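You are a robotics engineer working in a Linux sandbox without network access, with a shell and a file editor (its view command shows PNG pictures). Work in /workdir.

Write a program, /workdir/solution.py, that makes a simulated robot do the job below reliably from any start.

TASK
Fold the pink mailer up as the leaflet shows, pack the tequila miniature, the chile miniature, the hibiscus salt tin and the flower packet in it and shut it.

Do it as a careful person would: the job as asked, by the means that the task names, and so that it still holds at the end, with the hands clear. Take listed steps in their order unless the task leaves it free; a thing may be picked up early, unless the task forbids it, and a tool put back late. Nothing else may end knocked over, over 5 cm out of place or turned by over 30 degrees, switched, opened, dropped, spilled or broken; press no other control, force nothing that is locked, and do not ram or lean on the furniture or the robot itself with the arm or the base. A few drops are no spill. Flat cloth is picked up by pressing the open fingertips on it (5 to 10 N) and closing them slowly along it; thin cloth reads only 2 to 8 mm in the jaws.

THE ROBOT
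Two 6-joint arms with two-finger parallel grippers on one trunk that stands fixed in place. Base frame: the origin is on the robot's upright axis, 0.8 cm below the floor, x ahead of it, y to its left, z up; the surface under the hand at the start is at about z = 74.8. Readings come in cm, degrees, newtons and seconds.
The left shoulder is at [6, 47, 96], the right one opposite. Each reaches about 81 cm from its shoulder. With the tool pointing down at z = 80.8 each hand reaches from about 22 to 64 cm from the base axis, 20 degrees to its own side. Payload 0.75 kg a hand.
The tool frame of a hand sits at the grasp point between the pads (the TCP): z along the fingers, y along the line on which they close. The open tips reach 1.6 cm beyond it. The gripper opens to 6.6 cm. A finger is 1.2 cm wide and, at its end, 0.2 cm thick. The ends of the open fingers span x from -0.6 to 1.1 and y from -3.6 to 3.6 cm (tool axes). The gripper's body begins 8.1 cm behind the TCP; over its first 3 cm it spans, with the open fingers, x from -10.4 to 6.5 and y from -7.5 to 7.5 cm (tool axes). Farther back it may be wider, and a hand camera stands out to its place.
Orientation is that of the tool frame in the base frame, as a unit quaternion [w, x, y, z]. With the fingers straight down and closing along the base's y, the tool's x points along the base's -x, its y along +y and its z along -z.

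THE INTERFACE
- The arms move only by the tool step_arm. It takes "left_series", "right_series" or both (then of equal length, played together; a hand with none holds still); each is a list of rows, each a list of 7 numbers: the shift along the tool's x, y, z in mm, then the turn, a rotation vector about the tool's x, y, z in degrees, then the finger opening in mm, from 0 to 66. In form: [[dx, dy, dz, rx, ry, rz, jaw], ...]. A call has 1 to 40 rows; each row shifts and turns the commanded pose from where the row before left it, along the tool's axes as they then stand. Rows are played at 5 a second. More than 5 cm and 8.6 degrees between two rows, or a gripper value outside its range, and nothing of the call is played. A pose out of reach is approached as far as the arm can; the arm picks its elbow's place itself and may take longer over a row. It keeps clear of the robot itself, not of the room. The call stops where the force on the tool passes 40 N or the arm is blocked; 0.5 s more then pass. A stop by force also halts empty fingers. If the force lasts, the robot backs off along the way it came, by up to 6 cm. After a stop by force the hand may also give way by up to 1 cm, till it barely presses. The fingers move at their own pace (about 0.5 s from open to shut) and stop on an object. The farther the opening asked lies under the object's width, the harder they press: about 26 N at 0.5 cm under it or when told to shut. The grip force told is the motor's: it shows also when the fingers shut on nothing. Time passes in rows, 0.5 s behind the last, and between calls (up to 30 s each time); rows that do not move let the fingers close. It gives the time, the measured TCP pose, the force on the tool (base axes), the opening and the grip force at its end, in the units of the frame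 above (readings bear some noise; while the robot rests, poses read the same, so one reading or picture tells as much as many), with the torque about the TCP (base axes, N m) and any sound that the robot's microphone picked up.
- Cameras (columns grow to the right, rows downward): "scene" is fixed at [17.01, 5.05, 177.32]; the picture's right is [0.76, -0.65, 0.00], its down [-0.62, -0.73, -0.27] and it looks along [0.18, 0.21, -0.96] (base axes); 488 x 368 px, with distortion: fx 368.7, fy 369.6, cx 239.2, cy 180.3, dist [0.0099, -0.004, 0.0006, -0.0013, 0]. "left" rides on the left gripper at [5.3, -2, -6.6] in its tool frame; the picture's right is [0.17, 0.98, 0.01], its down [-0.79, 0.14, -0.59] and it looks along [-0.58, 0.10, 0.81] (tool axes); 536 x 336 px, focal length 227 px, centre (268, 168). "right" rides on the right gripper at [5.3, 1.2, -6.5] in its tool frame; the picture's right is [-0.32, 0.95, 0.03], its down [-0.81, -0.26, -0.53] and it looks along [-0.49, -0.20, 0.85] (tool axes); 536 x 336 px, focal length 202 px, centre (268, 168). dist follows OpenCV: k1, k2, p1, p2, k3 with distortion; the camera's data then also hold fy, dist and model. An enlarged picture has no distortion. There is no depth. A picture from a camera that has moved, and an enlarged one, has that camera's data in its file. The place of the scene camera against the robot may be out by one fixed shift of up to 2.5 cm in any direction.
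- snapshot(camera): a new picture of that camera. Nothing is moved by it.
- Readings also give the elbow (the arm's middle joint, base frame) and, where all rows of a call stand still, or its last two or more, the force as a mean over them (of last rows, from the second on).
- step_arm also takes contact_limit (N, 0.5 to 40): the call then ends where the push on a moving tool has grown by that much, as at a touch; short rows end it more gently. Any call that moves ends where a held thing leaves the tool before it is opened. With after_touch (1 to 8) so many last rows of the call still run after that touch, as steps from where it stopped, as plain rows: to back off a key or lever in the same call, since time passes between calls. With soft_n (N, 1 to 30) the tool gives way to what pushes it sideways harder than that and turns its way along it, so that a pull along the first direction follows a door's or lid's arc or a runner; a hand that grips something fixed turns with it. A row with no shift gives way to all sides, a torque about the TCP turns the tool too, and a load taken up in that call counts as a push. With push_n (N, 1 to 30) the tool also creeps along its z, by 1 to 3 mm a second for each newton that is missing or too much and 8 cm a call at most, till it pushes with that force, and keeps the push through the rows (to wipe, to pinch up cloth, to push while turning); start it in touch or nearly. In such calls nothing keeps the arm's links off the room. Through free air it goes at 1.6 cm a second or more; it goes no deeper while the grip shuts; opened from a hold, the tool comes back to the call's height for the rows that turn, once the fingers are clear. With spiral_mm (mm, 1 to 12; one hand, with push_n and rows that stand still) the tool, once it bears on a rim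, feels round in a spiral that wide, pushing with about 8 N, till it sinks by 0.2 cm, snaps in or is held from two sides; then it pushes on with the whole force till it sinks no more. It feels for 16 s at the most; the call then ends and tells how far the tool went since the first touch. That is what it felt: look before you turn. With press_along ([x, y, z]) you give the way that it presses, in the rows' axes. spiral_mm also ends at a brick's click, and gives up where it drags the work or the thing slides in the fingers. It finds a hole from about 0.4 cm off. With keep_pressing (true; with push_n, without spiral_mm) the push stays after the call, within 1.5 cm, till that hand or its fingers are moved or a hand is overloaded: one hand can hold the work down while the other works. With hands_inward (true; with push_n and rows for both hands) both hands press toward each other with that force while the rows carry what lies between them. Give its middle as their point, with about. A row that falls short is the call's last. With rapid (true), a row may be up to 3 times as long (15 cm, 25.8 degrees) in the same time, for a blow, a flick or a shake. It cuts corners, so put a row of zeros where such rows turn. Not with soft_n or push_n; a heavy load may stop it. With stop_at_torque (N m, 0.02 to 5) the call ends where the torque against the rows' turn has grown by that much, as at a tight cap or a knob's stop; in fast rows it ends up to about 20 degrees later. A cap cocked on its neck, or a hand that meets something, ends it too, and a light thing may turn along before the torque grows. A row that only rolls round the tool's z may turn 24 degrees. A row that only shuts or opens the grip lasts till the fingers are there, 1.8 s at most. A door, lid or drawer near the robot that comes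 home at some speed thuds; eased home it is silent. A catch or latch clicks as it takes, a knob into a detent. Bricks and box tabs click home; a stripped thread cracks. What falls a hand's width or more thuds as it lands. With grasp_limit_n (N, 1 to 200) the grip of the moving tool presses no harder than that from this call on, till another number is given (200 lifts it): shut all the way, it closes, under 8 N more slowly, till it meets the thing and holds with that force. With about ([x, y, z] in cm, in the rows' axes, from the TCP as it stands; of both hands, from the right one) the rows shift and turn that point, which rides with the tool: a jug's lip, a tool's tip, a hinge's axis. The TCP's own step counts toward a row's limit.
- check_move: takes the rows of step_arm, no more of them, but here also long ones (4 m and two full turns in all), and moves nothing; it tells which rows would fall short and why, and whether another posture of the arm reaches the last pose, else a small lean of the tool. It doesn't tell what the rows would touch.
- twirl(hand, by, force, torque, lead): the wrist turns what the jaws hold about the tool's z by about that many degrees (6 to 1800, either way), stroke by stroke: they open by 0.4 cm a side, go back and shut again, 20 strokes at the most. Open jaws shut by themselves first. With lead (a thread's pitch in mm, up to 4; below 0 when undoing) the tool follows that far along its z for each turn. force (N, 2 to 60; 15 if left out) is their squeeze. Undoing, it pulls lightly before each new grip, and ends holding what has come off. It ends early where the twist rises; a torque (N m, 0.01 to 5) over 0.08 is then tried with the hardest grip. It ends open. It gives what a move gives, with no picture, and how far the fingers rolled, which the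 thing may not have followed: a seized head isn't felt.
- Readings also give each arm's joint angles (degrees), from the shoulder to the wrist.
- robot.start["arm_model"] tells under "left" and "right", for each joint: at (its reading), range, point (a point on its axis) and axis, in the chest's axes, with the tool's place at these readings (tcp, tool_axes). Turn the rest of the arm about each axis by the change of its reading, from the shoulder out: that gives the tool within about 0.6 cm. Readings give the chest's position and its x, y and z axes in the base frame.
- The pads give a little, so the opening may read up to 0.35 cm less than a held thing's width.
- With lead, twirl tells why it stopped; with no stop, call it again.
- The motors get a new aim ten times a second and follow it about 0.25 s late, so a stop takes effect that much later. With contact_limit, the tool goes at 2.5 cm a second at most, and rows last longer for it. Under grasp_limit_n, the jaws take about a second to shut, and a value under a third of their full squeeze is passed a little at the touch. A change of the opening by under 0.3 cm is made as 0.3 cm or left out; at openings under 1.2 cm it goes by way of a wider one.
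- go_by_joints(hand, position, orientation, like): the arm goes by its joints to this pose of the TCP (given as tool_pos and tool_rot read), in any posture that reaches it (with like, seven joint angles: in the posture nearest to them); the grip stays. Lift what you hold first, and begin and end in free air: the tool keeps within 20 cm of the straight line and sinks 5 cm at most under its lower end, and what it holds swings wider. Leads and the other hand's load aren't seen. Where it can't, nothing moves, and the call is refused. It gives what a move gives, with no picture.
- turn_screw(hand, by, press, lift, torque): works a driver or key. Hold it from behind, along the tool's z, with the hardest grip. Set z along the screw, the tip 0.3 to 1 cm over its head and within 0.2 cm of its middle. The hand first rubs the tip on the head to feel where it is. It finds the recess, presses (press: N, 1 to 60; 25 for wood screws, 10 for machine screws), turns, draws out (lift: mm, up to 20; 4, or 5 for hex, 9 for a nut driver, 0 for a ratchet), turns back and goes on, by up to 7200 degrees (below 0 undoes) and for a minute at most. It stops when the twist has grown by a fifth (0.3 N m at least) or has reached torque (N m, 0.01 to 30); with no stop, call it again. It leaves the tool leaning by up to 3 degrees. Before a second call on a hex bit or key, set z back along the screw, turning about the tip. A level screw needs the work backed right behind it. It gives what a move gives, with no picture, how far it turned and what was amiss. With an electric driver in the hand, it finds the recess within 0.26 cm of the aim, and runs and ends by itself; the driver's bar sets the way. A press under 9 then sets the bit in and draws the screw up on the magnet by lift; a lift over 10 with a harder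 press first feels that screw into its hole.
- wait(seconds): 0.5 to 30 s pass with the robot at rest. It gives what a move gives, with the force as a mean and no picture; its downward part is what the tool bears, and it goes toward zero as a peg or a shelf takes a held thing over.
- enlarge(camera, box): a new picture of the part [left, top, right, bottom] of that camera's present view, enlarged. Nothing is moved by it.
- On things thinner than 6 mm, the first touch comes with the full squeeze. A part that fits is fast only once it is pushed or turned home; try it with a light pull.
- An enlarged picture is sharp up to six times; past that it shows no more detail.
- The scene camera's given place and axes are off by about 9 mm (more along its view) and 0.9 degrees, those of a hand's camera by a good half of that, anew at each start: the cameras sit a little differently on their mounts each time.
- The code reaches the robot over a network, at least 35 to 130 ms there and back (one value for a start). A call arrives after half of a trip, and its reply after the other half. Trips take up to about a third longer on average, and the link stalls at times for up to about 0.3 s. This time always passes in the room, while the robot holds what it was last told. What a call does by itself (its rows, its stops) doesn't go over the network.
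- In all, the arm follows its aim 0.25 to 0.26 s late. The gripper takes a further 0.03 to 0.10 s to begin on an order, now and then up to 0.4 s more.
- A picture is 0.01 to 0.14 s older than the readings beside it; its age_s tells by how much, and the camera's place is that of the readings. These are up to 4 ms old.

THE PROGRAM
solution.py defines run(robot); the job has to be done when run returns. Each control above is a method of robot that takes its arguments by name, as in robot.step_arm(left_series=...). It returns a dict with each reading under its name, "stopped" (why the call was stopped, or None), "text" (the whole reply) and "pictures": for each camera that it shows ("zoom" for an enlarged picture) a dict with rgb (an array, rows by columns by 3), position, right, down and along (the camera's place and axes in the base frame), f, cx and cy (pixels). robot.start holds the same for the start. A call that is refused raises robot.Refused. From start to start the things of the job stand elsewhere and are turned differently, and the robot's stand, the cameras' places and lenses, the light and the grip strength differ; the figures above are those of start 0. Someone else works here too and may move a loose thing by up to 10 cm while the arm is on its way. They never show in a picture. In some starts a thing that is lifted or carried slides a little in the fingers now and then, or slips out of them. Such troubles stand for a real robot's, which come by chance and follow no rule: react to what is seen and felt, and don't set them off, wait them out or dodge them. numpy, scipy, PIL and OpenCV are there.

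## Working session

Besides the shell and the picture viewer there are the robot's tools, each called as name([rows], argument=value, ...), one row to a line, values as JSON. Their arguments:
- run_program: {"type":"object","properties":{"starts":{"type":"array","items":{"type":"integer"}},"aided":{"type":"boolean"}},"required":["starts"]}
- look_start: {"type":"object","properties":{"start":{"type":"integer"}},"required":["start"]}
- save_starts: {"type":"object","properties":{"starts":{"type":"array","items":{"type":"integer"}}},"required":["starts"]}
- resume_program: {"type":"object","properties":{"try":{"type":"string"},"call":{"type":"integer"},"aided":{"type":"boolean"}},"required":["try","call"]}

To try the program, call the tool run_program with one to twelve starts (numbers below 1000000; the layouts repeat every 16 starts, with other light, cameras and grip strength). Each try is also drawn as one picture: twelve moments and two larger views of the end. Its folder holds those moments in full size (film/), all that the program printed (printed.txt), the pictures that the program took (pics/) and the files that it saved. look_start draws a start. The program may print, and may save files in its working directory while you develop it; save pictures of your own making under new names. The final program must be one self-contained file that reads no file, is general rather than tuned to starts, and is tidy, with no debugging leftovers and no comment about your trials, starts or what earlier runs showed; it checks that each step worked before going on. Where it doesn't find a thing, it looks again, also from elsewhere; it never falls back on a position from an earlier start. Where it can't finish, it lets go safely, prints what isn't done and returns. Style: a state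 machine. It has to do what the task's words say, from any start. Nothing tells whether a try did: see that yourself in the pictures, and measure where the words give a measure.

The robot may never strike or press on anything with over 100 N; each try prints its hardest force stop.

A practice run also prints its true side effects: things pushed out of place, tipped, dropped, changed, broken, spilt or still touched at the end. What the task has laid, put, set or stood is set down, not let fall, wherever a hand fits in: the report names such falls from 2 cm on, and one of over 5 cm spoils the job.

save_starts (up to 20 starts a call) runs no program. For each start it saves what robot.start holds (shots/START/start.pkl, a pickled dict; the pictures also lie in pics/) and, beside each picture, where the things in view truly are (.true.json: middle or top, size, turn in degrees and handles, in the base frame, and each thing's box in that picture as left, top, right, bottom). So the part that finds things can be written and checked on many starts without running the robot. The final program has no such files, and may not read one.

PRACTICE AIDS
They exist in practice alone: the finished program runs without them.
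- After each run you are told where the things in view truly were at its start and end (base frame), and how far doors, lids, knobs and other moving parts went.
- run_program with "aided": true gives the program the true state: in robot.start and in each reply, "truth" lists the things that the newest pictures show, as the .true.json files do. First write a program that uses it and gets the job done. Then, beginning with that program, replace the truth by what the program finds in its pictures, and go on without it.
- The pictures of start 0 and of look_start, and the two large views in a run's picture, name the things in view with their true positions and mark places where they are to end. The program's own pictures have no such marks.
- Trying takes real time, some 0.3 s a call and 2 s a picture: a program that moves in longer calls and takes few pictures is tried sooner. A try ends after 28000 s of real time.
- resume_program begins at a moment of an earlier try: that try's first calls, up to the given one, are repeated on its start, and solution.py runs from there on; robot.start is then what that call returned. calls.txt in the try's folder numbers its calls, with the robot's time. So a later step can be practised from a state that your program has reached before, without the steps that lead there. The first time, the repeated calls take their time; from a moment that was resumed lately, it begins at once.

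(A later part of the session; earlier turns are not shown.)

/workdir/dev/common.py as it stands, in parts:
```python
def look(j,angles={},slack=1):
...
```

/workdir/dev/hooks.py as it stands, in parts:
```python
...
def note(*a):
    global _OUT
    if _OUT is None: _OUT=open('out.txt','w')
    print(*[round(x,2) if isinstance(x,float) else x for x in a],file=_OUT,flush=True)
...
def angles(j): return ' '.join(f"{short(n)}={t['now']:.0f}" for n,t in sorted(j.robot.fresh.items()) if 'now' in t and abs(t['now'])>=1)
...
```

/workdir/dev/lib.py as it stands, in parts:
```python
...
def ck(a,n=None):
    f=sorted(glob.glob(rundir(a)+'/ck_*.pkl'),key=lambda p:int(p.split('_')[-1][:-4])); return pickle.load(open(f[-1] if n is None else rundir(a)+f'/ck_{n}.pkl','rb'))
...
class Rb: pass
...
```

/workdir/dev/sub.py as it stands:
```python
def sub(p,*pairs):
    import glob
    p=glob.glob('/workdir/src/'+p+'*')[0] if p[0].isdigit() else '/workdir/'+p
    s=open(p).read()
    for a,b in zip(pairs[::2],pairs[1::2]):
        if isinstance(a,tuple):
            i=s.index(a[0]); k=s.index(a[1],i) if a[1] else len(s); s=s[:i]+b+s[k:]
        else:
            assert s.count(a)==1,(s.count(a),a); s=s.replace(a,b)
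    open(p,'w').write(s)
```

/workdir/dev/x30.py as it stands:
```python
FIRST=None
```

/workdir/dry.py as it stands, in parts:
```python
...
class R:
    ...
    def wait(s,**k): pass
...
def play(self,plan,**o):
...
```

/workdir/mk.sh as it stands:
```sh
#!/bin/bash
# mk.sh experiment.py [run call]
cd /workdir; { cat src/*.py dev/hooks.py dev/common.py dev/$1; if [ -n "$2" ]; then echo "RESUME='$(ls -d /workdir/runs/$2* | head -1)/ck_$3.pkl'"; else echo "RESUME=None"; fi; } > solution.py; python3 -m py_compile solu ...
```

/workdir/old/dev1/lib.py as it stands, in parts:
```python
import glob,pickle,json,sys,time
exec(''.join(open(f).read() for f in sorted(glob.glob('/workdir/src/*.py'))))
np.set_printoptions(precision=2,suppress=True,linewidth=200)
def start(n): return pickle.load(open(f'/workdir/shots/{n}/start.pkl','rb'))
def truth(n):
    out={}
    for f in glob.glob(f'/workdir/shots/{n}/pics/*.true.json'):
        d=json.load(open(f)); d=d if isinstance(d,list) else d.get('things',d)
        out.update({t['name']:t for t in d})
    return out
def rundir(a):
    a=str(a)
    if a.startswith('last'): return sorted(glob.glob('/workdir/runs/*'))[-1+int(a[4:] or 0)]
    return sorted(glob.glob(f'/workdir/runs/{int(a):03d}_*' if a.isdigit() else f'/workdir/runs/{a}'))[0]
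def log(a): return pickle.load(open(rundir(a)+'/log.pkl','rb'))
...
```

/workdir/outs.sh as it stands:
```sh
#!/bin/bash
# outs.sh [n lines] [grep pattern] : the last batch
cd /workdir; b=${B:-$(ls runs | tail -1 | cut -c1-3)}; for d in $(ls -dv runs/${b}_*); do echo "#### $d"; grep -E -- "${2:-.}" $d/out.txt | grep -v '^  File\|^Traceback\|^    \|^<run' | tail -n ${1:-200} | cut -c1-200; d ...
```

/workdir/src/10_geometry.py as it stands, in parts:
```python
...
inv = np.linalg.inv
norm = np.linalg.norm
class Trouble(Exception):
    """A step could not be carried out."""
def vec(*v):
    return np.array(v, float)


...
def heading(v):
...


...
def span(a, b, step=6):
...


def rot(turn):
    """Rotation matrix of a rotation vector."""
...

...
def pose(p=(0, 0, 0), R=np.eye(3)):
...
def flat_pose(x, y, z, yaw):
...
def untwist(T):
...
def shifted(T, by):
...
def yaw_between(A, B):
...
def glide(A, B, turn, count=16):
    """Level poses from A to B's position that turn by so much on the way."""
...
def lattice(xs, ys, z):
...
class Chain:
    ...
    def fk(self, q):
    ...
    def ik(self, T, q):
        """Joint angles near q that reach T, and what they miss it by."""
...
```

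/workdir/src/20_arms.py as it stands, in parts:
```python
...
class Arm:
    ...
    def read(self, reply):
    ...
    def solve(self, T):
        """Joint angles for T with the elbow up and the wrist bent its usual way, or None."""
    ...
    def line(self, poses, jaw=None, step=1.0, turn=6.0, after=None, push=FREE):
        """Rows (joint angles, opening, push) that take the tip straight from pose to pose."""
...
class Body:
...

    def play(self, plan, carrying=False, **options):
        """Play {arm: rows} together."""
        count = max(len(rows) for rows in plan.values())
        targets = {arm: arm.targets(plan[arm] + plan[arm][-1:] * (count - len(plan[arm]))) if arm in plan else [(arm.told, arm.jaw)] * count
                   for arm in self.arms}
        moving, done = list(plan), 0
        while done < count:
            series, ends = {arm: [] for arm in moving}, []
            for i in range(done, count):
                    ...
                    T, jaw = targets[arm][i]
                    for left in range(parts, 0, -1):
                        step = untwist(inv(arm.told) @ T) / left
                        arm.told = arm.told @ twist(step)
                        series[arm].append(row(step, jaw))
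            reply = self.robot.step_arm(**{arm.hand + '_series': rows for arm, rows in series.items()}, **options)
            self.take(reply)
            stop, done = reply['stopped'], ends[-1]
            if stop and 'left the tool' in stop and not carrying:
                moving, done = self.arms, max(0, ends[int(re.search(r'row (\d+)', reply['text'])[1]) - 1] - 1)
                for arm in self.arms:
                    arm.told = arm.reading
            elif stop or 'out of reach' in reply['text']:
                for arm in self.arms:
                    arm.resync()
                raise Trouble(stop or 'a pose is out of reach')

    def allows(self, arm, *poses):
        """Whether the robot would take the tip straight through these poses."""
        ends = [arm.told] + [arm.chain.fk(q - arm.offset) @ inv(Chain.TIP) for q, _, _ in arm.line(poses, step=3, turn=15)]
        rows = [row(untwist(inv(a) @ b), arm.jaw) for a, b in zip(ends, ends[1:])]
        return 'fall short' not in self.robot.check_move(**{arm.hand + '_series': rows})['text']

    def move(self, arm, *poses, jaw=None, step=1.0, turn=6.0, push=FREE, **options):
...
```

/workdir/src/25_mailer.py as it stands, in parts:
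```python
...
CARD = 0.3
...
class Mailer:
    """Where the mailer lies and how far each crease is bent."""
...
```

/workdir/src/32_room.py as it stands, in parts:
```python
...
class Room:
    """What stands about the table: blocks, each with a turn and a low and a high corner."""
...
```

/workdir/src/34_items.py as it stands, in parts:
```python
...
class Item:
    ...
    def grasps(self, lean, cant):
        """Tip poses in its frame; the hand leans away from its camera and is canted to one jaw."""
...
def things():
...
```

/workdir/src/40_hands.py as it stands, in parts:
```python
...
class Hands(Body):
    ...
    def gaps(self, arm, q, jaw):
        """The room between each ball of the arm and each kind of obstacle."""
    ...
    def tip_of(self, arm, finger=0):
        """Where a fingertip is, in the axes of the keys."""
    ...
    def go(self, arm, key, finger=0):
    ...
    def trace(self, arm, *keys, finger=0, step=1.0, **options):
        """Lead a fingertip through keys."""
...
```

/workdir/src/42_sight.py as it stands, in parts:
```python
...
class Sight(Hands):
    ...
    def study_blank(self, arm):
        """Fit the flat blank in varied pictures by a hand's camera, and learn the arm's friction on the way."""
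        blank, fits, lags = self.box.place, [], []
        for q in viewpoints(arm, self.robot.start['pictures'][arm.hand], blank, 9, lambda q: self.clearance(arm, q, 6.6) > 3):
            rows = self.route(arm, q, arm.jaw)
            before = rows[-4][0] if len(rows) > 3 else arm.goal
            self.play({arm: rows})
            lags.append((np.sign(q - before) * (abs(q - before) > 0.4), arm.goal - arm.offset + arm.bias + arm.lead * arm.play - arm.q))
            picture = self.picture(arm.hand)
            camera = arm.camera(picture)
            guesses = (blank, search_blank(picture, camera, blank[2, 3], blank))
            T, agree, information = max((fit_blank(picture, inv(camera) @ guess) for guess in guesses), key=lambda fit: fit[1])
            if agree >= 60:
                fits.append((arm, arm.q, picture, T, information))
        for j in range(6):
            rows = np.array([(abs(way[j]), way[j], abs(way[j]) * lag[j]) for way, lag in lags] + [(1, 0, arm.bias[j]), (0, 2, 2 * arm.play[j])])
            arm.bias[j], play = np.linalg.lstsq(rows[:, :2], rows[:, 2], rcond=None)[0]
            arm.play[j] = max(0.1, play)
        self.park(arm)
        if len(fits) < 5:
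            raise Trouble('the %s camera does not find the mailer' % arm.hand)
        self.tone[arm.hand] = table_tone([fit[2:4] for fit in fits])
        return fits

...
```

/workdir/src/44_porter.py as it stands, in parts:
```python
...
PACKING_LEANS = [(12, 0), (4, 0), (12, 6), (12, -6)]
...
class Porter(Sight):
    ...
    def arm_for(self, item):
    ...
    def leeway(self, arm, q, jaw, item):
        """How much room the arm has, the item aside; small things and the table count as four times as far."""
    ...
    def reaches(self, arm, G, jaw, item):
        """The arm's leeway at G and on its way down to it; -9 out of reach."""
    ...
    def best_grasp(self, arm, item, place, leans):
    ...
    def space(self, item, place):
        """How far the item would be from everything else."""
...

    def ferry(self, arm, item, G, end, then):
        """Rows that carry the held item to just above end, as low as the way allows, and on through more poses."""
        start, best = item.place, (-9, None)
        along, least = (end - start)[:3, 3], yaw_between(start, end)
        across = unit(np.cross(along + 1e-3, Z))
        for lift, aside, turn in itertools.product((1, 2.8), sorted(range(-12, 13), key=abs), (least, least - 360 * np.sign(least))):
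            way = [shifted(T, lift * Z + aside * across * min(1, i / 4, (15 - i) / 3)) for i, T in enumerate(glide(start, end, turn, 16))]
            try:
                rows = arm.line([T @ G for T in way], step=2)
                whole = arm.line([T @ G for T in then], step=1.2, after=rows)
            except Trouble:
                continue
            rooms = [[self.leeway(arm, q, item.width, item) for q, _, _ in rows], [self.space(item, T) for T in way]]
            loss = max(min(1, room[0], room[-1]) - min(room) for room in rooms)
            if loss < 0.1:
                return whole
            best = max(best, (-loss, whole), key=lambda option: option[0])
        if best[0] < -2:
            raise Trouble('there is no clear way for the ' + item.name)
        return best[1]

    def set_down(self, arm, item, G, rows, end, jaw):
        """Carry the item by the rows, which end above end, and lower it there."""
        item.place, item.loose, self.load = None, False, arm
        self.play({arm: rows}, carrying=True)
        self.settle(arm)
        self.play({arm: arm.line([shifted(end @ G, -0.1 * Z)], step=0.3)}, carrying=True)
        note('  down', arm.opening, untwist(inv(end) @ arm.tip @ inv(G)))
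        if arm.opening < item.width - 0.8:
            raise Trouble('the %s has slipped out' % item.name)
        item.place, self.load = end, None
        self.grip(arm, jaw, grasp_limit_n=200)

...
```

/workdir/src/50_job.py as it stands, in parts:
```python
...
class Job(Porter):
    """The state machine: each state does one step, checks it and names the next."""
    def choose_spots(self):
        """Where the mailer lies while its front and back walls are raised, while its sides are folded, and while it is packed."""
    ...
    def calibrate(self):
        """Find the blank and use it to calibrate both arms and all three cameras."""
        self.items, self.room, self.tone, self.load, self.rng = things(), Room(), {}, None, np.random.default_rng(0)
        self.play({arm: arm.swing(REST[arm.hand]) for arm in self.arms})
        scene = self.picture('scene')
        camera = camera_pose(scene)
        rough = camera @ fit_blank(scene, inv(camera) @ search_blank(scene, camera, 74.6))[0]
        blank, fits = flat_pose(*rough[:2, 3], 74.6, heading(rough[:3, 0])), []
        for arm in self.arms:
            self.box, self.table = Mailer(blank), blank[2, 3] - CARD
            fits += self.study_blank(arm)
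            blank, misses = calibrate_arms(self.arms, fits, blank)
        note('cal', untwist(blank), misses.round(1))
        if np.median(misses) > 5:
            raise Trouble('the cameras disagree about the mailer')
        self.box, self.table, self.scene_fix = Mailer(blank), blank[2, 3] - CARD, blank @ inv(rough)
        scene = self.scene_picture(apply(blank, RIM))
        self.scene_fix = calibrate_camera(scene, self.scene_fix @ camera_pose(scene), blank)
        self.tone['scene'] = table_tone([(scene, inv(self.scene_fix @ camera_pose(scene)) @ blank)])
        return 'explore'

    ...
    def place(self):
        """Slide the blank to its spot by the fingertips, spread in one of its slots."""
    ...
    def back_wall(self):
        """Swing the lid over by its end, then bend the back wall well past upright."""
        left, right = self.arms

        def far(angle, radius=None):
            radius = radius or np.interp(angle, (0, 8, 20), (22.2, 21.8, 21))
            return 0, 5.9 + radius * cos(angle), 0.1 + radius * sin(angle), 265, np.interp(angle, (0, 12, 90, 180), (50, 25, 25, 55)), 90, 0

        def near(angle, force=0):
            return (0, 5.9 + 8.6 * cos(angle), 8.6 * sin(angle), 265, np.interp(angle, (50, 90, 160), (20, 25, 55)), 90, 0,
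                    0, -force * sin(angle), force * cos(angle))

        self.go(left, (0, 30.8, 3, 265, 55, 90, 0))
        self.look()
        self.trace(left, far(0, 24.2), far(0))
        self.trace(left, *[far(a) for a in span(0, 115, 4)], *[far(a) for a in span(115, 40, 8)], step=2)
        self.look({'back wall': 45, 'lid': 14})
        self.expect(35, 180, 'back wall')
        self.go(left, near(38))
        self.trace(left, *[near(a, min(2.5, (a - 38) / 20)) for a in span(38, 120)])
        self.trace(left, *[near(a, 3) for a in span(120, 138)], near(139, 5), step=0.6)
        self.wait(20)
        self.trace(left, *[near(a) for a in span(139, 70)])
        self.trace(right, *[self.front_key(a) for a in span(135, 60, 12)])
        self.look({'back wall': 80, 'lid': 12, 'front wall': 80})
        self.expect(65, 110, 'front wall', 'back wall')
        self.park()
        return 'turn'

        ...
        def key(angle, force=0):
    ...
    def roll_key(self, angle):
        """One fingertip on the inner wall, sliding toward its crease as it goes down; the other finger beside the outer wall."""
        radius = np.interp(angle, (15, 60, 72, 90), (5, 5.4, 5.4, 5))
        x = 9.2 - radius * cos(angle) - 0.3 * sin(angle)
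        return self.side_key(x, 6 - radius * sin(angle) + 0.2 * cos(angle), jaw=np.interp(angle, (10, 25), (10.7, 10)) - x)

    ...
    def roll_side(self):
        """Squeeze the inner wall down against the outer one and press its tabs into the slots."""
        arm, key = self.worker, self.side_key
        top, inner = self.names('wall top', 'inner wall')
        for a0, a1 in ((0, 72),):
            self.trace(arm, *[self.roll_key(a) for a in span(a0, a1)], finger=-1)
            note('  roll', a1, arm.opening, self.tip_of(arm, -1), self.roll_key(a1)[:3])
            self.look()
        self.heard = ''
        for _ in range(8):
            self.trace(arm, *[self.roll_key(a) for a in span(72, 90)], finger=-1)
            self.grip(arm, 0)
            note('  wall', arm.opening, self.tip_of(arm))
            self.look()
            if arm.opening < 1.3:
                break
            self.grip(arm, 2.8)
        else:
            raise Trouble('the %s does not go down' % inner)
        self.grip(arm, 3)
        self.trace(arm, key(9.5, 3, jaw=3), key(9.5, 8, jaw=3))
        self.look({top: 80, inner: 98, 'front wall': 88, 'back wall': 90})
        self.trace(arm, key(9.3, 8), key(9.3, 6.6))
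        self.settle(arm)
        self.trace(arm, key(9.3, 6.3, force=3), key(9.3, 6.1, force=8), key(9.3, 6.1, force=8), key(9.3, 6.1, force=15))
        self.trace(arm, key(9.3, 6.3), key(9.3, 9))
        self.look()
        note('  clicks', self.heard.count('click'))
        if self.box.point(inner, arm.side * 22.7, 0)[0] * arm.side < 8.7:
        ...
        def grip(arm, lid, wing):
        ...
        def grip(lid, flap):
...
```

```bash
cd /workdir && python3 - <<'E'
exec(open('dev/sub.py').read())
sub('50',"(15, 60, 72, 90), (5, 5.4, 5.4, 5))","(15, 60, 72, 90), (5, 5.3, 5.2, 4.6))",
("        for a0, a1 in ((0, 72),)","        self.grip(arm, 3)\n"),'''        self.trace(arm, *[self.roll_key(a) for a in span(0, 72)], finger=-1)
        self.heard = ''
        for squeeze in (7, 5, 9, 7):
            self.trace(arm, *[self.roll_key(a) for a in span(72, 90)], finger=-1, grasp_limit_n=200)
            self.grip(arm, 0)
            note('  wall', arm.opening, self.tip_of(arm))
            self.look()
            if arm.opening < 1.3:
                self.grip(arm, 0, grasp_limit_n=squeeze)
                self.look()
                self.trace(arm, key(9.55, 1.3, force=6), key(9.55, 0.7, force=2 * squeeze), step=0.15)
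                note('  drag', arm.opening, self.tip_of(arm))
                self.look()
            if self.heard.count('click') > 1:
                break
        if arm.opening > 1.3 or self.tip_of(arm)[2] > 3.5:
            raise Trouble('the %s does not go down' % inner)
''',"        self.grip(arm, 3)\n","        self.trace(arm, key(9.5, 1, jaw=3), grasp_limit_n=200)\n",
"self.trace(arm, key(9.5, 3, jaw=3), key(9.5, 8, jaw=3))","self.trace(arm, key(9.5, 8, jaw=3))")
E
./mk.sh x30.py 068 361
```

```text
(no output)
```

resume_program(try="068_start14", call=361, aided=true)

```text
start 14: the program ran to its end; ended at 839 s after 189 calls; force stops 0; side effects: kit tequila is still touched; picture: runs/070_start14/film.png
truly, at the start (base frame, cm): pink mailer middle [34.9, 19.8, 74.2], turned -85.0 degrees; tequila miniature middle [38.5, -9.8, 74.9], turned -103.0 degrees; pink mailer inside top [35.3, 19.8, 74.3], turned -85.0 degrees; chile miniature middle [27.8, -14.3, 74.9], turned 0.0 degrees; hibiscus salt tin middle [51.9, 41.4, 75.0], turned 97.0 degrees; flower packet middle [33.3, 49.5, 75.0], turned 95.0 degrees; pink mailer right front ear middle [27.1, 7.0, 74.2], turned to -0.0 degrees (shut 90.0, open 0.0); pink mailer right inner wall middle [36.5, 0.3, 74.2], turned to 0.0 degrees (shut 90.0, open 0.0); pink mailer right wall top middle [36.2, 3.6, 74.2], turned to 0.0 degrees (shut 90.0, open 0.0); pink mailer right outer wall middle [36.0, 7.0, 74.2], turned to -0.0 degrees (shut 90.0, open 0.0); pink mailer right back ear middle [44.7, 8.5, 74.2], turned to 0.0 degrees (shut 90.0, open 0.0); pink mailer front wall middle [26.0, 19.1, 74.2], turned to 0.0 degrees (shut 90.0, open 0.0); pink mailer left inner wall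 middle [33.3, 39.4, 74.2], turned to 0.0 degrees (shut 90.0, open 0.0); pink mailer left wall top middle [33.6, 36.0, 74.2], turned to 0.0 degrees (shut 90.0, open 0.0); pink mailer left outer wall middle [33.9, 32.7, 74.2], turned to -0.0 degrees (shut 90.0, open 0.0); pink mailer left back ear middle [42.7, 32.6, 74.2], turned to 0.0 degrees (shut 90.0, open 0.0)
truly, at the end (base frame, cm): pink mailer middle [34.7, 5.7, 74.2], turned -90.0 degrees; tequila miniature middle [45.4, -17.3, 74.9], turned -64.0 degrees; pink mailer inside top [35.1, 5.7, 74.3], turned -90.0 degrees; chile miniature middle [55.0, -14.8, 74.9], turned 29.0 degrees; hibiscus salt tin middle [51.9, 41.4, 75.0], turned 97.0 degrees; flower packet middle [33.3, 49.5, 75.0], turned 95.0 degrees; pink mailer right lid wing middle [40.7, -5.3, 86.1], turned to 0.0 degrees (shut 90.0, open 0.0); pink mailer right outer wall middle [34.6, -4.2, 77.3], turned to 89.6 degrees (shut 90.0, open 0.0); pink mailer right inner wall middle [34.6, -3.5, 77.4], turned to 96.4 degrees (shut 90.0, open 0.0); pink mailer right wall top middle [34.6, -3.9, 80.3], turned to 82.9 degrees (shut 90.0, open 0.0); pink mailer back wall middle [40.6, 5.6, 77.2], turned to 90.2 degrees (shut 90.0, open 0.0); pink mailer lid middle [40.8, 5.6, 86.0], turned to -2.7 degrees (shut 90.0, open 0.0); pink mailer front wall middle [28.7, 5.7, 77.2], turned to 89.7 degrees (shut 90.0, open 0.0); pink mailer tuck flap middle [41.2, 5.6, 94.4], turned to -1.1 degrees (shut 90.0, open 0.0); pink mailer left back ear middle [38.0, 15.2, 77.1], turned to 89.5 degrees (shut 90.0, open 0.0); pink mailer left inner wall middle [34.7, 14.8, 77.4], turned to 97.1 degrees (shut 90.0, open 0.0)
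truly, parts that move: pink mailer right front ear turns from 90 (shut) to 0 (open) degrees: -0 at the start, -0 to 91.5 on the way, 89.5 at the end; pink mailer right inner wall turns from 90 (shut) to 0 (open) degrees: 0 at the start, 0 to 110.7 on the way, 96.4 at the end; pink mailer right wall top turns from 90 (shut) to 0 (open) degrees: 0 at the start, 0 to 93.6 on the way, 82.9 at the end; pink mailer right outer wall turns from 90 (shut) to 0 (open) degrees: -0 at the start, -0 to 90.4 on the way, 89.6 at the end; pink mailer right back ear turns from 90 (shut) to 0 (open) degrees: 0 at the start, 0 to 90 on the way, 89.5 at the end; pink mailer front wall turns from 90 (shut) to 0 (open) degrees: 0 at the start, 0 to 89.7 on the way, 89.7 at the end; pink mailer left inner wall turns from 90 (shut) to 0 (open) degrees: 0 at the start, 0 to 110.5 on the way, 97.1 at the end; pink mailer left wall top turns from 90 (shut) to 0 (open) degrees: 0 at the start, 0 to 99 on the way, 82.1 at the end
```

```bash
cd /workdir && ./outs.sh 80 '^[^ ]|^  [^cles]|clicks|>>'
```

```text
#### runs/070_start14
   >> 362 stopped in row 13 (right hand): the held thing left the tool; the commanded pose is now the measured one
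  wall 0.83 [ 9.83 -0.9   1.46]
[368] roll_side: RWT=69 RIW=111 | [ 0.2 -0.1 -0. ]
[372] roll_side:  | [0.  0.  0.1]
   >> 373 heard: click, click
  drag 0.91 [ 9.8  -0.98  0.39]
[376] roll_side: FW=88 RWT=80 RIW=100 | [ 0.1 -0.1  0.2]
[381] roll_side: FW=88 BW=90 RWT=80 RIW=99 | [ 0.1 -0.   0.4]
[390] roll_side: RWT=85 RIW=94 | [ 0.1 -0.   0.3]
  clicks 2
=== change_hands at call 390, 595s, cpu 1
  pinch 0.84
[404] change_hands:  | [-0.2  0.1 -0.4]
=== front_ear at call 404, 609s, cpu 1
[411] fold_ear: LFE=91 | [0.1 0.2 0.2]
=== back_ear at call 411, 634s, cpu 1
[418] fold_ear: LBE=86 | [-0.   0.  -0.4]
=== raise_side at call 418, 660s, cpu 1
  up [3.56 5.44] -0.37
[431] raise_edge: LWT=16 | [0.1 0.  0.8]
[436] raise_side: LOW=32 LWT=37 LIW=11 | [ 0.2  0.3 -0.2]
[440] raise_side: LFE=91 LBE=90 LOW=90 LWT=74 LIW=12 | [-0.1 -0.2 -0.1]
=== roll_side at call 440, 696s, cpu 1
  wall 0.85 [ 9.52 -1.08  1.81]
[446] roll_side: LWT=70 LIW=110 | [-0.1 -0.2  0.3]
[450] roll_side:  | [-0.  0. -0.]
   >> 451 heard: click, click
  drag 0.86 [ 9.47 -0.86  1.68]
[454] roll_side: LWT=80 LIW=100 | [-0.  0. -0.]
[459] roll_side: FW=90 BW=90 LWT=80 LIW=99 | [-0.  -0.  -0.1]
[467] roll_side: LWT=82 LIW=97 | [-0. -0.  0.]
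  clicks 2
=== shift_box at call 467, 721s, cpu 2
[472] haul:  | [-0.4 -0.3 -0.4]
[479] shift_box:  | [ 0.1 -0.   0. ]
=== pack at call 479, 734s, cpu 2
pack tequila miniature [ 45.47 -18.3   24.  ] 2.9
  grasp tequila miniature 3.88
TROUBLE pack there is no clear way for the tequila miniature
=== pack at call 489, 753s, cpu 5
pack tequila miniature [ 45.56 -18.26  24.  ] 2.94
  grasp tequila miniature 3.91
TROUBLE pack there is no clear way for the tequila miniature
=== pack at call 499, 768s, cpu 9
pack tequila miniature [ 45.56 -18.26  24.  ] 2.94
  grasp tequila miniature 3.88
TROUBLE pack there is no clear way for the tequila miniature
=== pack at call 509, 783s, cpu 12
pack tequila miniature [ 45.43 -18.21  26.  ] 3.0
  grasp tequila miniature 3.89
TROUBLE pack there is no clear way for the tequila miniature
=== pack at call 521, 799s, cpu 15
pack tequila miniature [ 45.43 -18.21  26.  ] 3.0
  grasp tequila miniature 3.88
TROUBLE pack there is no clear way for the tequila miniature
=== pack at call 530, 812s, cpu 18
pack tequila miniature [ 45.34 -18.03  26.  ] 3.0
  grasp tequila miniature 3.88
TROUBLE pack there is no clear way for the tequila miniature
=== pack at call 540, 827s, cpu 22
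pack tequila miniature [ 45.3  -17.94  28.  ] 3.0
  grasp tequila miniature 3.88
TROUBLE pack there is no clear way for the tequila miniature
[550] experiment:  | [-0.   0.  -0.2]
BW=90 FW=90 LBE=90 LID=-3 RFE=90 RIW=96 ROW=90 RWT=83 TF=-1
07:25
```

```bash
cd /workdir && cat dry.py && sed -n '/^class Item/,/^def find_items/p' src/34_items.py | head -60 && sed -n '/^def things/,$p' src/34_items.py
```

```text
#!/usr/bin/env python3
# dry run of solution.py from its checkpoint, no physics: prints clearances per call
import sys,types
src=open('/workdir/solution.py').read(); exec(src)
QUIET='-q' in sys.argv
def note(*a):
    if '-n' in sys.argv: print('   ',*a)
def peek(*a,**k): pass
see_truth=state=peek
def keep(j,name): print('==',name)
DRY=True
class R:
    start={}; n=0; clock=0; fresh={}; truth={}; tag=''
    def wait(s,**k): pass
    def snapshot(s,**k): pass
def part(i): return 'tip' if i<24 and i%6<2 else 'fing' if i<24 else 'rail' if i<34 else 'brkt' if i<37 else 'motor' if i<39 else 'cam' if i<41 else 'arm'
def play(self,plan,**o):
    f=sys._getframe(1); who=f.f_code.co_name
    while f.f_code.co_name in('trace','move','travel','go','grip','park'): f=f.f_back
    for arm,rows in plan.items():
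        G=[self.gaps(arm,q,jw) for q,jw,_ in rows]; Q=np.array([r[0] for r in rows]); msg=[]
        for k in G[0]:
            g=np.array([x[k] for x in G])
            if k in('mailer','table') and who not in('travel','park'): g[:,[i for i in range(24) if i%6<(2 if k=='table' else 4)]]=9
            r,i=np.unravel_index(g.argmin(),g.shape)
            if g[r,i]<(1.0 if k!='table' else .3): msg.append(f'{k}:{part(i)} {g[r,i]:.1f}@{r}')
        if abs(Q[:,4]).min()<14: msg.append(f'q5 {abs(Q[:,4]).min():.0f}')
        if Q[:,2].min()<35: msg.append(f'elbow {Q[:,2].min():.0f}')
        R.clock+=.6+.2*len(rows)
        if msg or not QUIET: print(f'{f.f_code.co_name}:{f.f_lineno} {who} {arm.hand[0]} n={len(rows)}',Q[-1].round().astype(int),*msg)
        arm.goal,arm.jaw,arm.push=rows[-1]; arm.q=arm.goal-arm.offset; arm.lim=o.get('grasp_limit_n',getattr(arm,'lim',200)); arm.opening=arm.jaw if arm.jaw>1.35 else .2 if arm.lim>99 else 4.3
Body.play=play; Body.wait=lambda s,t:0; Job.expect=Job.confirm=lambda *a:0
j,name=restore(R(),RESUME); experiment(j,name); print('time',R.clock,'cpu',time.process_time())
class Item:
    """A thing to pack. Its frame lies under its middle, with x along its length.

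    Its look is a list of patches (from x, to x, half width or None if round, tones)."""

    HEIGHT = 1.85

    def __init__(self, name, length, width, squeeze, look):
        self.name, self.length, self.width, self.squeeze, self.look = name, length, width, squeeze, look
        self.round = length == width
        self.outline = lattice(*np.outer((length, width), (-0.5, -0.25, 0, 0.25, 0.5)), 0).reshape(-1, 3) * (0.85 if self.round else 1)
        self.place, self.loose, self.stack = None, False, None

    def distances(self, points, place=None):
        local = abs(apply(inv(self.place if place is None else place), points))
        if self.round:
            local[:, 0], local[:, 1] = norm(local[:, :2], axis=1), 0
        return norm(np.maximum(local - [self.length / 2, self.width / 2, self.HEIGHT], 0), axis=1)

    def grasps(self, lean, cant):
        """Tip poses in its frame; the hand leans away from its camera and is canted to one jaw."""
        return [pose((0, 0, 0.5 + abs(cant) / 40), pointing(turn, 90 - lean, 180) @ rot(X * cant)) for turn in range(0, 360, 30 if self.round else 180)]

    def drawing(self, yaw, step):
        """Its tones from above, and the area that is compared."""
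        count = 2 * math.ceil((self.length / 2 + 1.5) / step) + 1
        ticks = (np.arange(3 * count) - (3 * count - 1) / 2) * step / 3
        x, y, _ = (lattice(ticks, ticks, 0) @ rot(Z * yaw)).transpose(2, 0, 1)
        image = np.zeros((*x.shape, 4), np.float32)
        for low, high, half, tone in self.look:
            along = abs(x - (low + high) / 2)
            out = np.hypot(along, y) - (high - low) / 2 if half is None else np.maximum(along - (high - low) / 2, abs(y) - half)
            image[out < 0, :3], image[out < 1.2, 3] = tone, 1
        image = cv2.resize(image, (count, count), interpolation=cv2.INTER_AREA)
        return image[..., :3].copy(), image[..., 3].copy()

    def matches(self, plan, yaws, allowed=None, count=1):
        """Its likeliest poses on a plan, each with its likeness (1 at best)."""
        maps = []
        for yaw in [0] if self.round else yaws:
            drawing, area = self.drawing(yaw, plan.step)
            own = (drawing ** 2).sum(2)
            both, theirs, shown = (cv2.matchTemplate(a, b, cv2.TM_CCORR) for a, b in ((plan.image, drawing), (plan.energy, area), (plan.weight, own)))
            maps.append((2 * both / (theirs + np.maximum(shown, 0.75 * own.sum()))).ravel())
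        half = len(area) // 2
        points = plan.grid[half:-half, half:-half].reshape(-1, 3) - (self.HEIGHT - 0.2) * plan.frame[:3, 2]
        likeness, found = np.max(maps, 0) * (1 if allowed is None else allowed(points)), []
        for _ in range(count):
            i = likeness.argmax()
            yaw = 0 if self.round else yaws[np.argmax(maps, 0)[i]]
            found.append((likeness[i], pose(points[i], plan.frame[:3, :3] @ rot(Z * yaw))))
            likeness[norm(points - points[i], axis=1) < 4.2] = -1
        return found

    def refine(self, views, rough, box):
        return self.matches(Plan(views, rough, (0.8, 0.8), 0.1, box), np.arange(-10, 11, 2))[0]


YAWS = np.arange(0, 360, 15)

def things():
    cap = (2.9, 4.25, 0.75, (-0.08, 0.42, -0.8))
    return [Item('tequila miniature', 8.3, 4.0, 12, [(-4.1, 2.2, 2, (-0.06, 0, 0.03)), (-3.25, 1.45, 1.6, (0.01, -0.44, 0.1)), cap]),
            Item('chile miniature', 8.3, 4.0, 12, [(-4.1, 2.2, 2, (-0.23, 0.48, -0.05)), (-3.25, 1.45, 1.6, (-0.03, 0.48, -0.15)), cap]),
            Item('hibiscus salt tin', 4.85, 4.85, 8, [(-2.4, 2.4, None, (0.22, 0.28, 0.03))]),
            Item('flower packet', 6.4, 4.4, 5, [(-3.2, 3.2, 2.2, (0, 0.8, 0.34)), (-0.6, 1.8, None, (0.25, 0.45, 0.1))])]
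```

```bash
cd /workdir && cat >> dev/lib.py <<'E'
def job(run,n=None):
    d,arms,st,name=ck(run,n); r=Rb(); r.start=st; j=Job(r); j.__dict__.update(d); j.box=Mailer(*j.box)
    j.room=Room(); j.room.__dict__.update(d['room']); j.items=things()
    for i,s in zip(j.items,d['items']): i.__dict__.update(s)
    for a,s in zip(j.arms,arms): s.pop('chain'); a.__dict__.update(s)
    j.worker=getattr(j,d.get('worker','right'))
    if name!='explore': j.choose_spots()
    return j
def note(*a): pass
E
python3 - <<'E'
exec(open('dev/lib.py').read())
j=job(70,479); it=j.items[0]; arm=j.right
print(j.room.right,j.room.near,j.room.turn,untwist(j.box.place))
for G in it.grasps(12,0):
    yaw=90-heading(G[:3,0]); end=j.box.place@flat_pose(17.5,-3,-CARD,yaw)
    print('grasp',j.reaches(arm,it.place@G,6.6,it),arm.solve(it.place@G),'end',arm.solve(end@G),yaw_between(it.place,end))
    for T in (it.place,end):
        q=arm.solve(T@G); print({k:round(float(g.min()),1) for k,g in j.gaps(arm,q,4).items()})
E
```

```text
-28.0 17.6 0.0 [ 34.68   5.4   74.29  -0.    -0.   -90.35]
grasp -9 [  37.31   36.73   97.58   -4.93   34.06 -162.93] end [  59.21   32.23  106.86  -17.79   36.07 -106.52] -24.345761110601217
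{'hand': 55.8, 'own arm': 23.0, 'mailer': 3.0, 'table': 0.4, 'room': 0.8, 'tequila miniature': -0.1, 'chile miniature': 6.7, 'hibiscus salt tin': 51.9, 'flower packet': 60.0}
{'hand': 48.6, 'own arm': 23.5, 'mailer': 2.9, 'table': 0.4, 'room': 0.9, 'tequila miniature': 9.1, 'chile miniature': 17.2, 'hibiscus salt tin': 48.6, 'flower packet': 52.1}
grasp 2.897333222987652 [34.98 51.46 67.44  2.39 72.94 10.  ] end [  59.21   32.23  106.86  -17.79   36.07 -106.52] 155.6542388893988
{'hand': 54.0, 'own arm': 22.1, 'mailer': 3.1, 'table': 0.4, 'room': 2.9, 'tequila miniature': -0.1, 'chile miniature': 5.2, 'hibiscus salt tin': 49.2, 'flower packet': 58.5}
{'hand': 48.6, 'own arm': 23.5, 'mailer': 2.9, 'table': 0.4, 'room': 0.9, 'tequila miniature': 9.1, 'chile miniature': 17.2, 'hibiscus salt tin': 48.6, 'flower packet': 52.1}
```

```bash
cd /workdir && python3 - <<'E'
exec(open('dev/sub.py').read())
sub('44',("    def ferry(","    def set_down"),'''    def ferry(self, arm, item, G, end, then):
        """Rows that carry the held item to just above end, as low as the way allows, and on through more poses."""
        def rooms(q):
            return vec(self.leeway(arm, q, item.width, item), self.space(item, arm.chain.fk(q) @ inv(G)))

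        def lack(way):
            q, worst = arm.goal, 0
            for T in way:
                q, miss = arm.chain.ik(T @ G, q)
                worst = max(worst, 10 * miss, *(wanted - rooms(q)))
                if worst >= best[0]:
                    break
            return worst

        start, best = item.place, (2, None)
        a, b, least = start[:3, 3], end[:3, 3], yaw_between(start, end)
        last = arm.solve(shifted(end, Z) @ G)
        wanted = np.minimum(1, np.minimum(rooms(arm.goal), 1 if last is None else rooms(last)))
        stops = sorted((a + b) / 2 + lattice(*[np.arange(-15, 16, 3)] * 2, 0).reshape(-1, 3), key=lambda p: norm(p - a) ** 1.2 + norm(p - b) ** 1.2)
        for p, lift, turn, shares in itertools.product(stops, (1, 2.8), (least, least - 360 * np.sign(least)), ((0.5, 0.5), (0, 1), (0, 0), (1, 1))):
            marks = [(pose(at + lift * Z, rot(Z * turn * share) @ start[:3, :3]), turn * share) for at, share in zip((a, p, p, b), (0, *shares, 1))]
            way = [marks[0][0]] + [T for (A, s), (B, t) in zip(marks, marks[1:])
                                   for T in glide(A, B, t - s, 1 + math.ceil(max(norm((B - A)[:3, 3]) / 1.5, abs(t - s) / 10)))[1:]]
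            if min(self.space(item, T) for T, _ in marks[1:3]) > wanted[1] - best[0]:
                best = min(best, (lack(way), way), key=lambda option: option[0])
            if best[0] < 0.15:
                break
        if best[1] is None:
            raise Trouble('there is no clear way for the ' + item.name)
        return arm.line([T @ G for T in then], step=1.2, after=arm.line([T @ G for T in best[1]], step=2, turn=8))

''')
E
cat > dev/t11.py <<'E'
exec(open('dev/lib.py').read())
j=job(sys.argv[1],int(sys.argv[2]))
for it in j.items:
    arm=j.arm_for(it); q0=arm.goal
    room,G=j.best_grasp(arm,it,it.place,PACKING_LEANS); arm.goal=arm.solve(it.place@G)
    yaw=90-heading(G[:3,0]); end=j.box.place@flat_pose(arm.side*17.5,-3,-CARD,yaw); t=time.time()
    try:
        rows=j.ferry(arm,it,G,end,[]); print(it.name,room,len(rows),min(j.leeway(arm,q,4,it) for q,_,_ in rows),min(j.space(it,arm.chain.fk(q)@inv(G)) for q,_,_ in rows),time.time()-t)
        print(np.array([np.r_[arm.chain.fk(q)[:3,3],q[5]] for q,_,_ in rows[::6]]).T.round())
    except Trouble as e: print(e,time.time()-t)
    arm.goal=q0
E
python3 dev/t11.py 70 479
```

```text
tequila miniature 2.897333222987652 52 1.2658249897594598 2.2029824645909386 9.131494998931885
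[[  45.   38.   30.   30.   30.   30.   30.   30.   31.]
 [ -18.  -20.  -21.  -21.  -21.  -21.  -21.  -21.  -16.]
 [  76.   77.   77.   77.   77.   77.   77.   77.   77.]
 [  10.   13.   17.   -4.  -26.  -48.  -71.  -98. -108.]]
chile miniature 3.0 30 0.6971131460889886 1.2499791599556516 11.925193786621094
[[  55.   54.   53.   46.   38.]
 [ -15.  -18.  -22.  -19.  -15.]
 [  76.   77.   77.   77.   77.]
 [ -80. -104. -137. -133. -120.]]
hibiscus salt tin 3.0 21 1.776183395165976 11.5884017695415 0.05820894241333008
[[  52.   46.   40.   34.]
 [  41.   36.   30.   25.]
 [  75.   75.   75.   75.]
 [-129. -126. -121. -115.]]
flower packet 3.0 41 1.7760715786749213 10.76959383108547 0.20450210571289062
[[ 33.  33.  33.  33.  32.  32.  32.]
 [ 49.  45.  41.  37.  34.  30.  26.]
 [ 75.  75.  75.  75.  75.  75.  75.]
 [ -0. -13. -25. -39. -54. -72. -94.]]
```

```bash
cd /workdir && ./mk.sh x30.py 070 479 && ./dry.py -q 2>&1 | tail -40
```

```text
take_up:1222 grip r n=2 [35 51 67  2 73 10] tequila miniature:tip -0.5@0
set_down:1270 grip r n=2 [  64   54   61  -13   60 -110] mailer:fing 1.0@0
== pack
take_up:1222 grip r n=2 [ 37  65  39 -12  77 -80] chile miniature:tip -0.5@0
set_down:1263 set_down r n=51 [  64   51   61  -12   63 -110] mailer:rail 0.5@22
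== pack
take_up:1221 move l n=4 [  11   35  101  -14   35 -128] hibiscus salt tin:tip 0.8@3
take_up:1222 grip l n=2 [  11   35  101  -14   35 -128] hibiscus salt tin:tip -0.5@0
set_down:1270 grip l n=2 [  58   38   94  -15   42 -112] mailer:fing 1.0@0
== pack
take_up:1221 move l n=4 [ -5  22 128   0  42   0] flower packet:tip 1.0@2
take_up:1222 grip l n=2 [ -5  22 128   0  42   0] flower packet:tip -0.5@0
== pack
== wings
== tuck
unpinch:1002 move l n=4 [ 81  24 125 -81  60 144] room:cam 0.2@2
leave_wing:1716 move l n=9 [ 78  10 142 -85  58 147] room:cam 0.7@0
unpinch:1002 move r n=4 [ 83  37  98 -72  65 129] room:cam 0.1@2
leave_wing:1716 move r n=9 [ 82  23 118 -75  63 135] room:cam 0.6@0
== shut
shut:1763 trace l n=6 [ 72  27 103 -48  43   5] mailer:fing -0.0@5
shut:1763 trace l n=6 [ 72  28 103 -50  42   8] mailer:fing -0.6@4
shut:1764 trace l n=5 [ 75  25 104 -47  46   7] mailer:fing -0.2@0
== done
time 212.00000000000006 cpu 26.989312752
```

resume_program(try="070_start14", call=479, aided=true)

```text
start 14: the program ran to its end; ended at 1088 s after 180 calls; force stops 0; side effects: none; picture: runs/071_start14/film.png
truly, at the start (base frame, cm): pink mailer middle [34.9, 19.8, 74.2], turned -85.0 degrees; tequila miniature middle [38.5, -9.8, 74.9], turned -103.0 degrees; pink mailer inside top [35.3, 19.8, 74.3], turned -85.0 degrees; chile miniature middle [27.8, -14.3, 74.9], turned 0.0 degrees; hibiscus salt tin middle [51.9, 41.4, 75.0], turned 97.0 degrees; flower packet middle [33.3, 49.5, 75.0], turned 95.0 degrees; pink mailer right front ear middle [27.1, 7.0, 74.2], turned to -0.0 degrees (shut 90.0, open 0.0); pink mailer right inner wall middle [36.5, 0.3, 74.2], turned to 0.0 degrees (shut 90.0, open 0.0); pink mailer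 right wall top middle [36.2, 3.6, 74.2], turned to 0.0 degrees (shut 90.0, open 0.0); pink mailer right outer wall middle [36.0, 7.0, 74.2], turned to -0.0 degrees (shut 90.0, open 0.0); pink mailer right back ear middle [44.7, 8.5, 74.2], turned to 0.0 degrees (shut 90.0, open 0.0); pink mailer front wall middle [26.0, 19.1, 74.2], turned to 0.0 degrees (shut 90.0, open 0.0); pink mailer left inner wall middle [33.3, 39.4, 74.2], turned to 0.0 degrees (shut 90.0, open 0.0); pink mailer left wall top middle [33.6, 36.0, 74.2], turned to 0.0 degrees (shut 90.0, open 0.0); pink mailer left outer wall middle [33.9, 32.7, 74.2], turned to -0.0 degrees (shut 90.0, open 0.0); pink mailer left back ear middle [42.7, 32.6, 74.2], turned to 0.0 degrees (shut 90.0, open 0.0)
truly, at the end (base frame, cm): pink mailer middle [35.2, 5.4, 74.2], turned -95.0 degrees; pink mailer right wall top middle [34.4, -4.0, 80.3], turned to 82.9 degrees (shut 90.0, open 0.0); pink mailer right outer wall middle [34.3, -4.4, 77.3], turned to 89.6 degrees (shut 90.0, open 0.0); pink mailer right lid wing middle [34.4, -3.3, 77.8], turned to 89.0 degrees (shut 90.0, open 0.0); pink mailer right inner wall middle [34.4, -3.7, 77.4], turned to 96.4 degrees (shut 90.0, open 0.0); pink mailer left wall top middle [36.1, 14.9, 80.3], turned to 82.1 degrees (shut 90.0, open 0.0); pink mailer left outer wall middle [36.1, 15.3, 77.3], turned to 89.6 degrees (shut 90.0, open 0.0); pink mailer left front ear middle [32.8, 15.2, 77.1], turned to 89.5 degrees (shut 90.0, open 0.0); pink mailer left lid wing middle [36.0, 14.1, 77.8], turned to 89.0 degrees (shut 90.0, open 0.0); pink mailer left inner wall middle [36.0, 14.5, 77.4], turned to 97.1 degrees (shut 90.0, open 0.0); pink mailer lid middle [35.2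, 5.4, 80.0], turned to 91.1 degrees (shut 90.0, open 0.0); pink mailer front wall middle [29.3, 6.0, 77.2], turned to 89.1 degrees (shut 90.0, open 0.0); pink mailer tuck flap middle [29.6, 6.0, 77.1], turned to 88.5 degrees (shut 90.0, open 0.0)
truly, parts that move: pink mailer right front ear turns from 90 (shut) to 0 (open) degrees: -0 at the start, -0 to 91.5 on the way, 89.5 at the end; pink mailer right inner wall turns from 90 (shut) to 0 (open) degrees: 0 at the start, 0 to 110.7 on the way, 96.4 at the end; pink mailer right wall top turns from 90 (shut) to 0 (open) degrees: 0 at the start, 0 to 93.6 on the way, 82.9 at the end; pink mailer right outer wall turns from 90 (shut) to 0 (open) degrees: -0 at the start, -0 to 90.4 on the way, 89.6 at the end; pink mailer right back ear turns from 90 (shut) to 0 (open) degrees: 0 at the start, 0 to 90 on the way, 89.5 at the end; pink mailer front wall turns from 90 (shut) to 0 (open) degrees: 0 at the start, 0 to 89.7 on the way, 89.1 at the end; pink mailer left inner wall turns from 90 (shut) to 0 (open) degrees: 0 at the start, 0 to 110.5 on the way, 97.1 at the end; pink mailer left wall top turns from 90 (shut) to 0 (open) degrees: 0 at the start, 0 to 99 on the way, 82.1 at the end
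```

```bash
cd /workdir && ./outs.sh 80 '^[^ ]|^  [^les]|clicks|>>'
```

```text
#### runs/071_start14
pack tequila miniature [ 45.47 -18.3   24.  ] 2.9
  confirm teq 0.83 [ 0.1 -0.1 -0. ]
  confirm teq 0.81 [ 0.1  0.  -0. ]
  grasp tequila miniature 3.88
  confirm teq 0.75 [-0.1  0.1 -0. ]
  down 3.88 [-0.01 -0.21  0.13  0.09  0.68 -0.02]
[497] pack:  | [-0.   0.  -0.2]
=== pack at call 497, 779s, cpu 10
pack chile miniature [ 55.04 -15.36 120.  ] 3.0
  confirm chi 0.75 [0. 0. 0.]
  confirm chi 0.73 [0. 0. 0.]
  grasp chile miniature 3.88
  confirm chi 0.75 [0.  0.2 0. ]
   >> 505 stopped in row 16 (right hand): the held thing left the tool; the commanded pose is now the measured one
TROUBLE pack stopped in row 16 (right hand): the held thing left the tool; the commanded pose is now the measured one
=== pack at call 507, 812s, cpu 22
locate [('chi', 0.76, array([ 51.9, -21. ]))]
pack chile miniature [ 51.9 -21.  178. ] 0.55
  confirm chi 0.73 [-0.3  0.2 -0. ]
  confirm chi 0.77 [ 0.1  0.  -0. ]
  grasp chile miniature 3.98
  confirm chi 0.76 [ 0.   0.2 -0. ]
  down 3.98 [-0.35  0.17 -0.03  0.08  0.92 -0.24]
[545] pack:  | [-0.  0. -0.]
=== pack at call 545, 879s, cpu 26
pack hibiscus salt tin [52.1 41.1  0. ] 3.0
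  confirm hib 0.8 [-0.3 -0.2  0. ]
  confirm hib 0.67 [0.1 0.1 0. ]
  grasp hibiscus salt tin 4.94
  confirm hib 0.57 [ 0.2 -0.2  0. ]
  down 4.94 [-0.1   0.3  -0.1   0.31  0.46 -0.18]
[567] pack:  | [ 0.  -0.   0.2]
=== pack at call 567, 918s, cpu 27
pack flower packet [  33.15   49.39 -175.  ] 3.0
  confirm flo 0.83 [ 0.  0. -2.]
  confirm flo 0.81 [0. 0. 2.]
  grasp flower packet 4.62
  confirm flo 0.79 [-0.1  0.3 -2. ]
  down 4.64 [ 0.08 -0.05  0.28 -0.26 -0.43  0.19]
[587] pack:  | [-0.  0.  0.]
=== pack at call 587, 958s, cpu 28
[591] pack:  | [-0. -0. -0.]
=== wings at call 591, 963s, cpu 28
  wings [0.18, 0.19]
[598] wings:  | [ 0.  -0.   0.1]
[602] wings: LID=48 LLW=90 RLW=90 | [-0.1  0.3  0.2]
=== tuck at call 602, 979s, cpu 28
[609] tuck:  | [-0.  0. -0.]
  pinch 0.18
[623] tuck: LID=64 TF=2 | [ 0.2  0.  -0.5]
[632] tuck:  | [ 0.  -0.   0.4]
[639] tuck: LID=49 TF=55 | [ 0.2  0.4 -4.9]
=== shut at call 639, 1039s, cpu 29
[649] shut: LID=70 TF=102 | [-0.  -0.  -0.3]
[659] shut: LID=91 | [-0. -0.  0.]
=== done at call 659, 1088s, cpu 30
07:36
```

View /workdir/runs/071_start14/film.png

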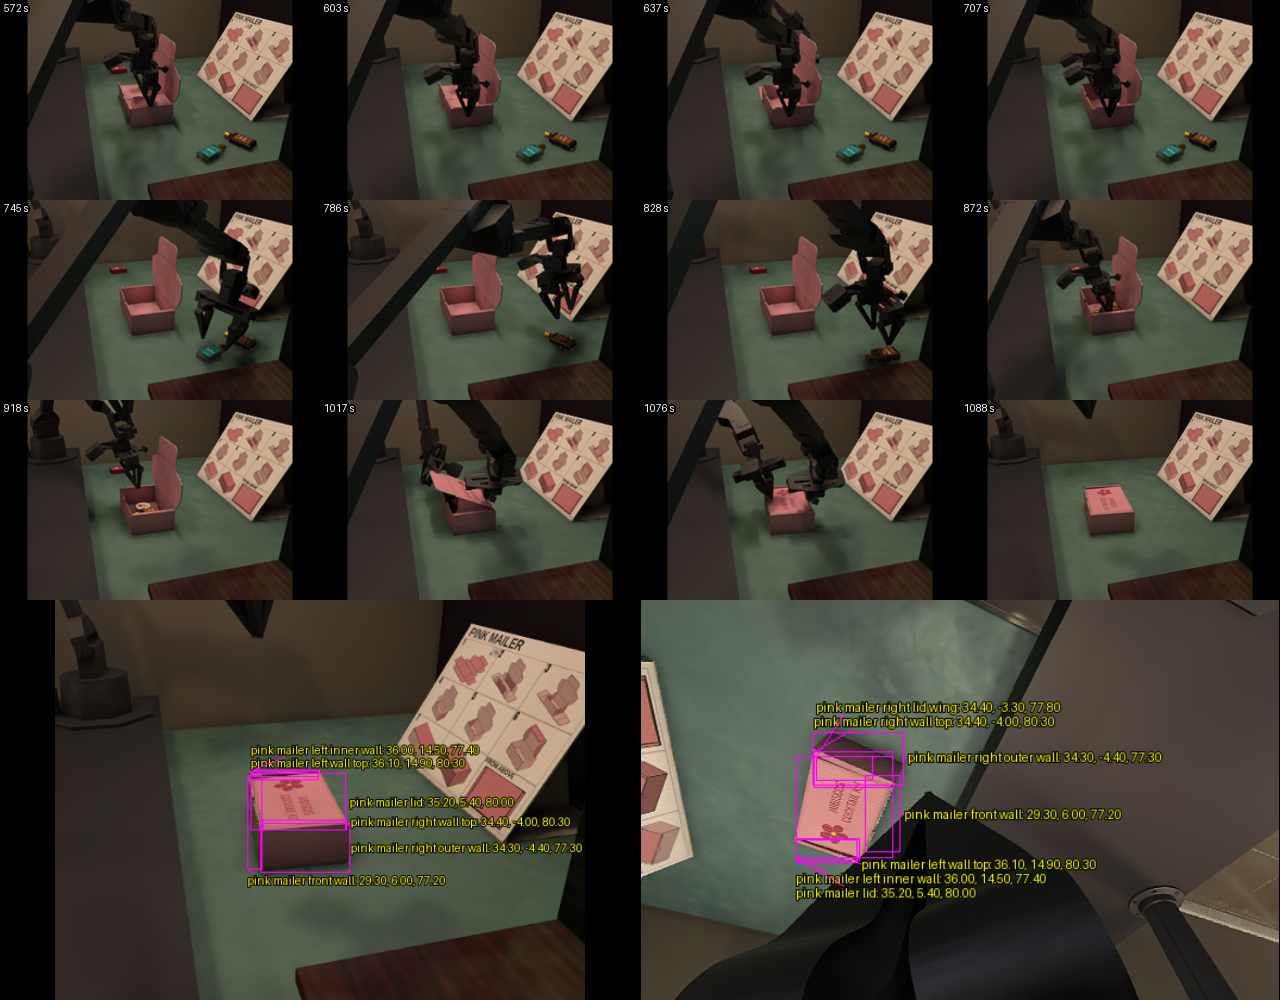

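```bash
cd /workdir && python3 - <<'E'
exec(open('dev/sub.py').read())
sub('20',"def play(self, plan, carrying=False, **options):","def play(self, plan, **options):",
"if stop and 'left the tool' in stop and not carrying:","if stop and 'left the tool' in stop and not self.dropped():",
"        self.heard = ''\n","        self.heard, self.load = '', None\n",
"    def allows(",'''    def dropped(self):
        """Whether a hand that was carrying an item has lost it."""
        if self.load:
            self.wait(1.5)
        return self.load and self.load.opening < 3.2

    def allows(''')
sub('44',"self.play({arm: rows}, carrying=True)","self.play({arm: rows})",
"self.play({arm: arm.line([shifted(end @ G, -0.1 * Z)], step=0.3)}, carrying=True)","self.move(arm, shifted(end @ G, -0.1 * Z), step=0.3)",
"if arm.opening < item.width - 0.8:","if self.dropped():")
sub('50',"self.items, self.room, self.tone, self.load, self.rng = things(), Room(), {}, None, np","self.items, self.room, self.tone, self.rng = things(), Room(), {}, np",
'''        self.go(left, near(38))
        self.trace(left, *[near(a, min(2.5, (a - 38) / 20)) for a in span(38, 120)])''','''        rest = self.box.angles['back wall'] - 7
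        self.go(left, near(rest))
        self.trace(left, *[near(a, min(2.5, (a - rest) / 20)) for a in span(rest, 120)])''',
'''            self.look()
            if arm.opening < 1.3:
                self.grip(arm, 0, grasp_limit_n=squeeze)
                self.look()
''','''            if arm.opening < 1.3:
                self.grip(arm, 0, grasp_limit_n=squeeze)
''','''self.tip_of(arm))
                self.look()
''','''self.tip_of(arm))
''')
E
./mk.sh x30.py
```

```text
(no output)
```

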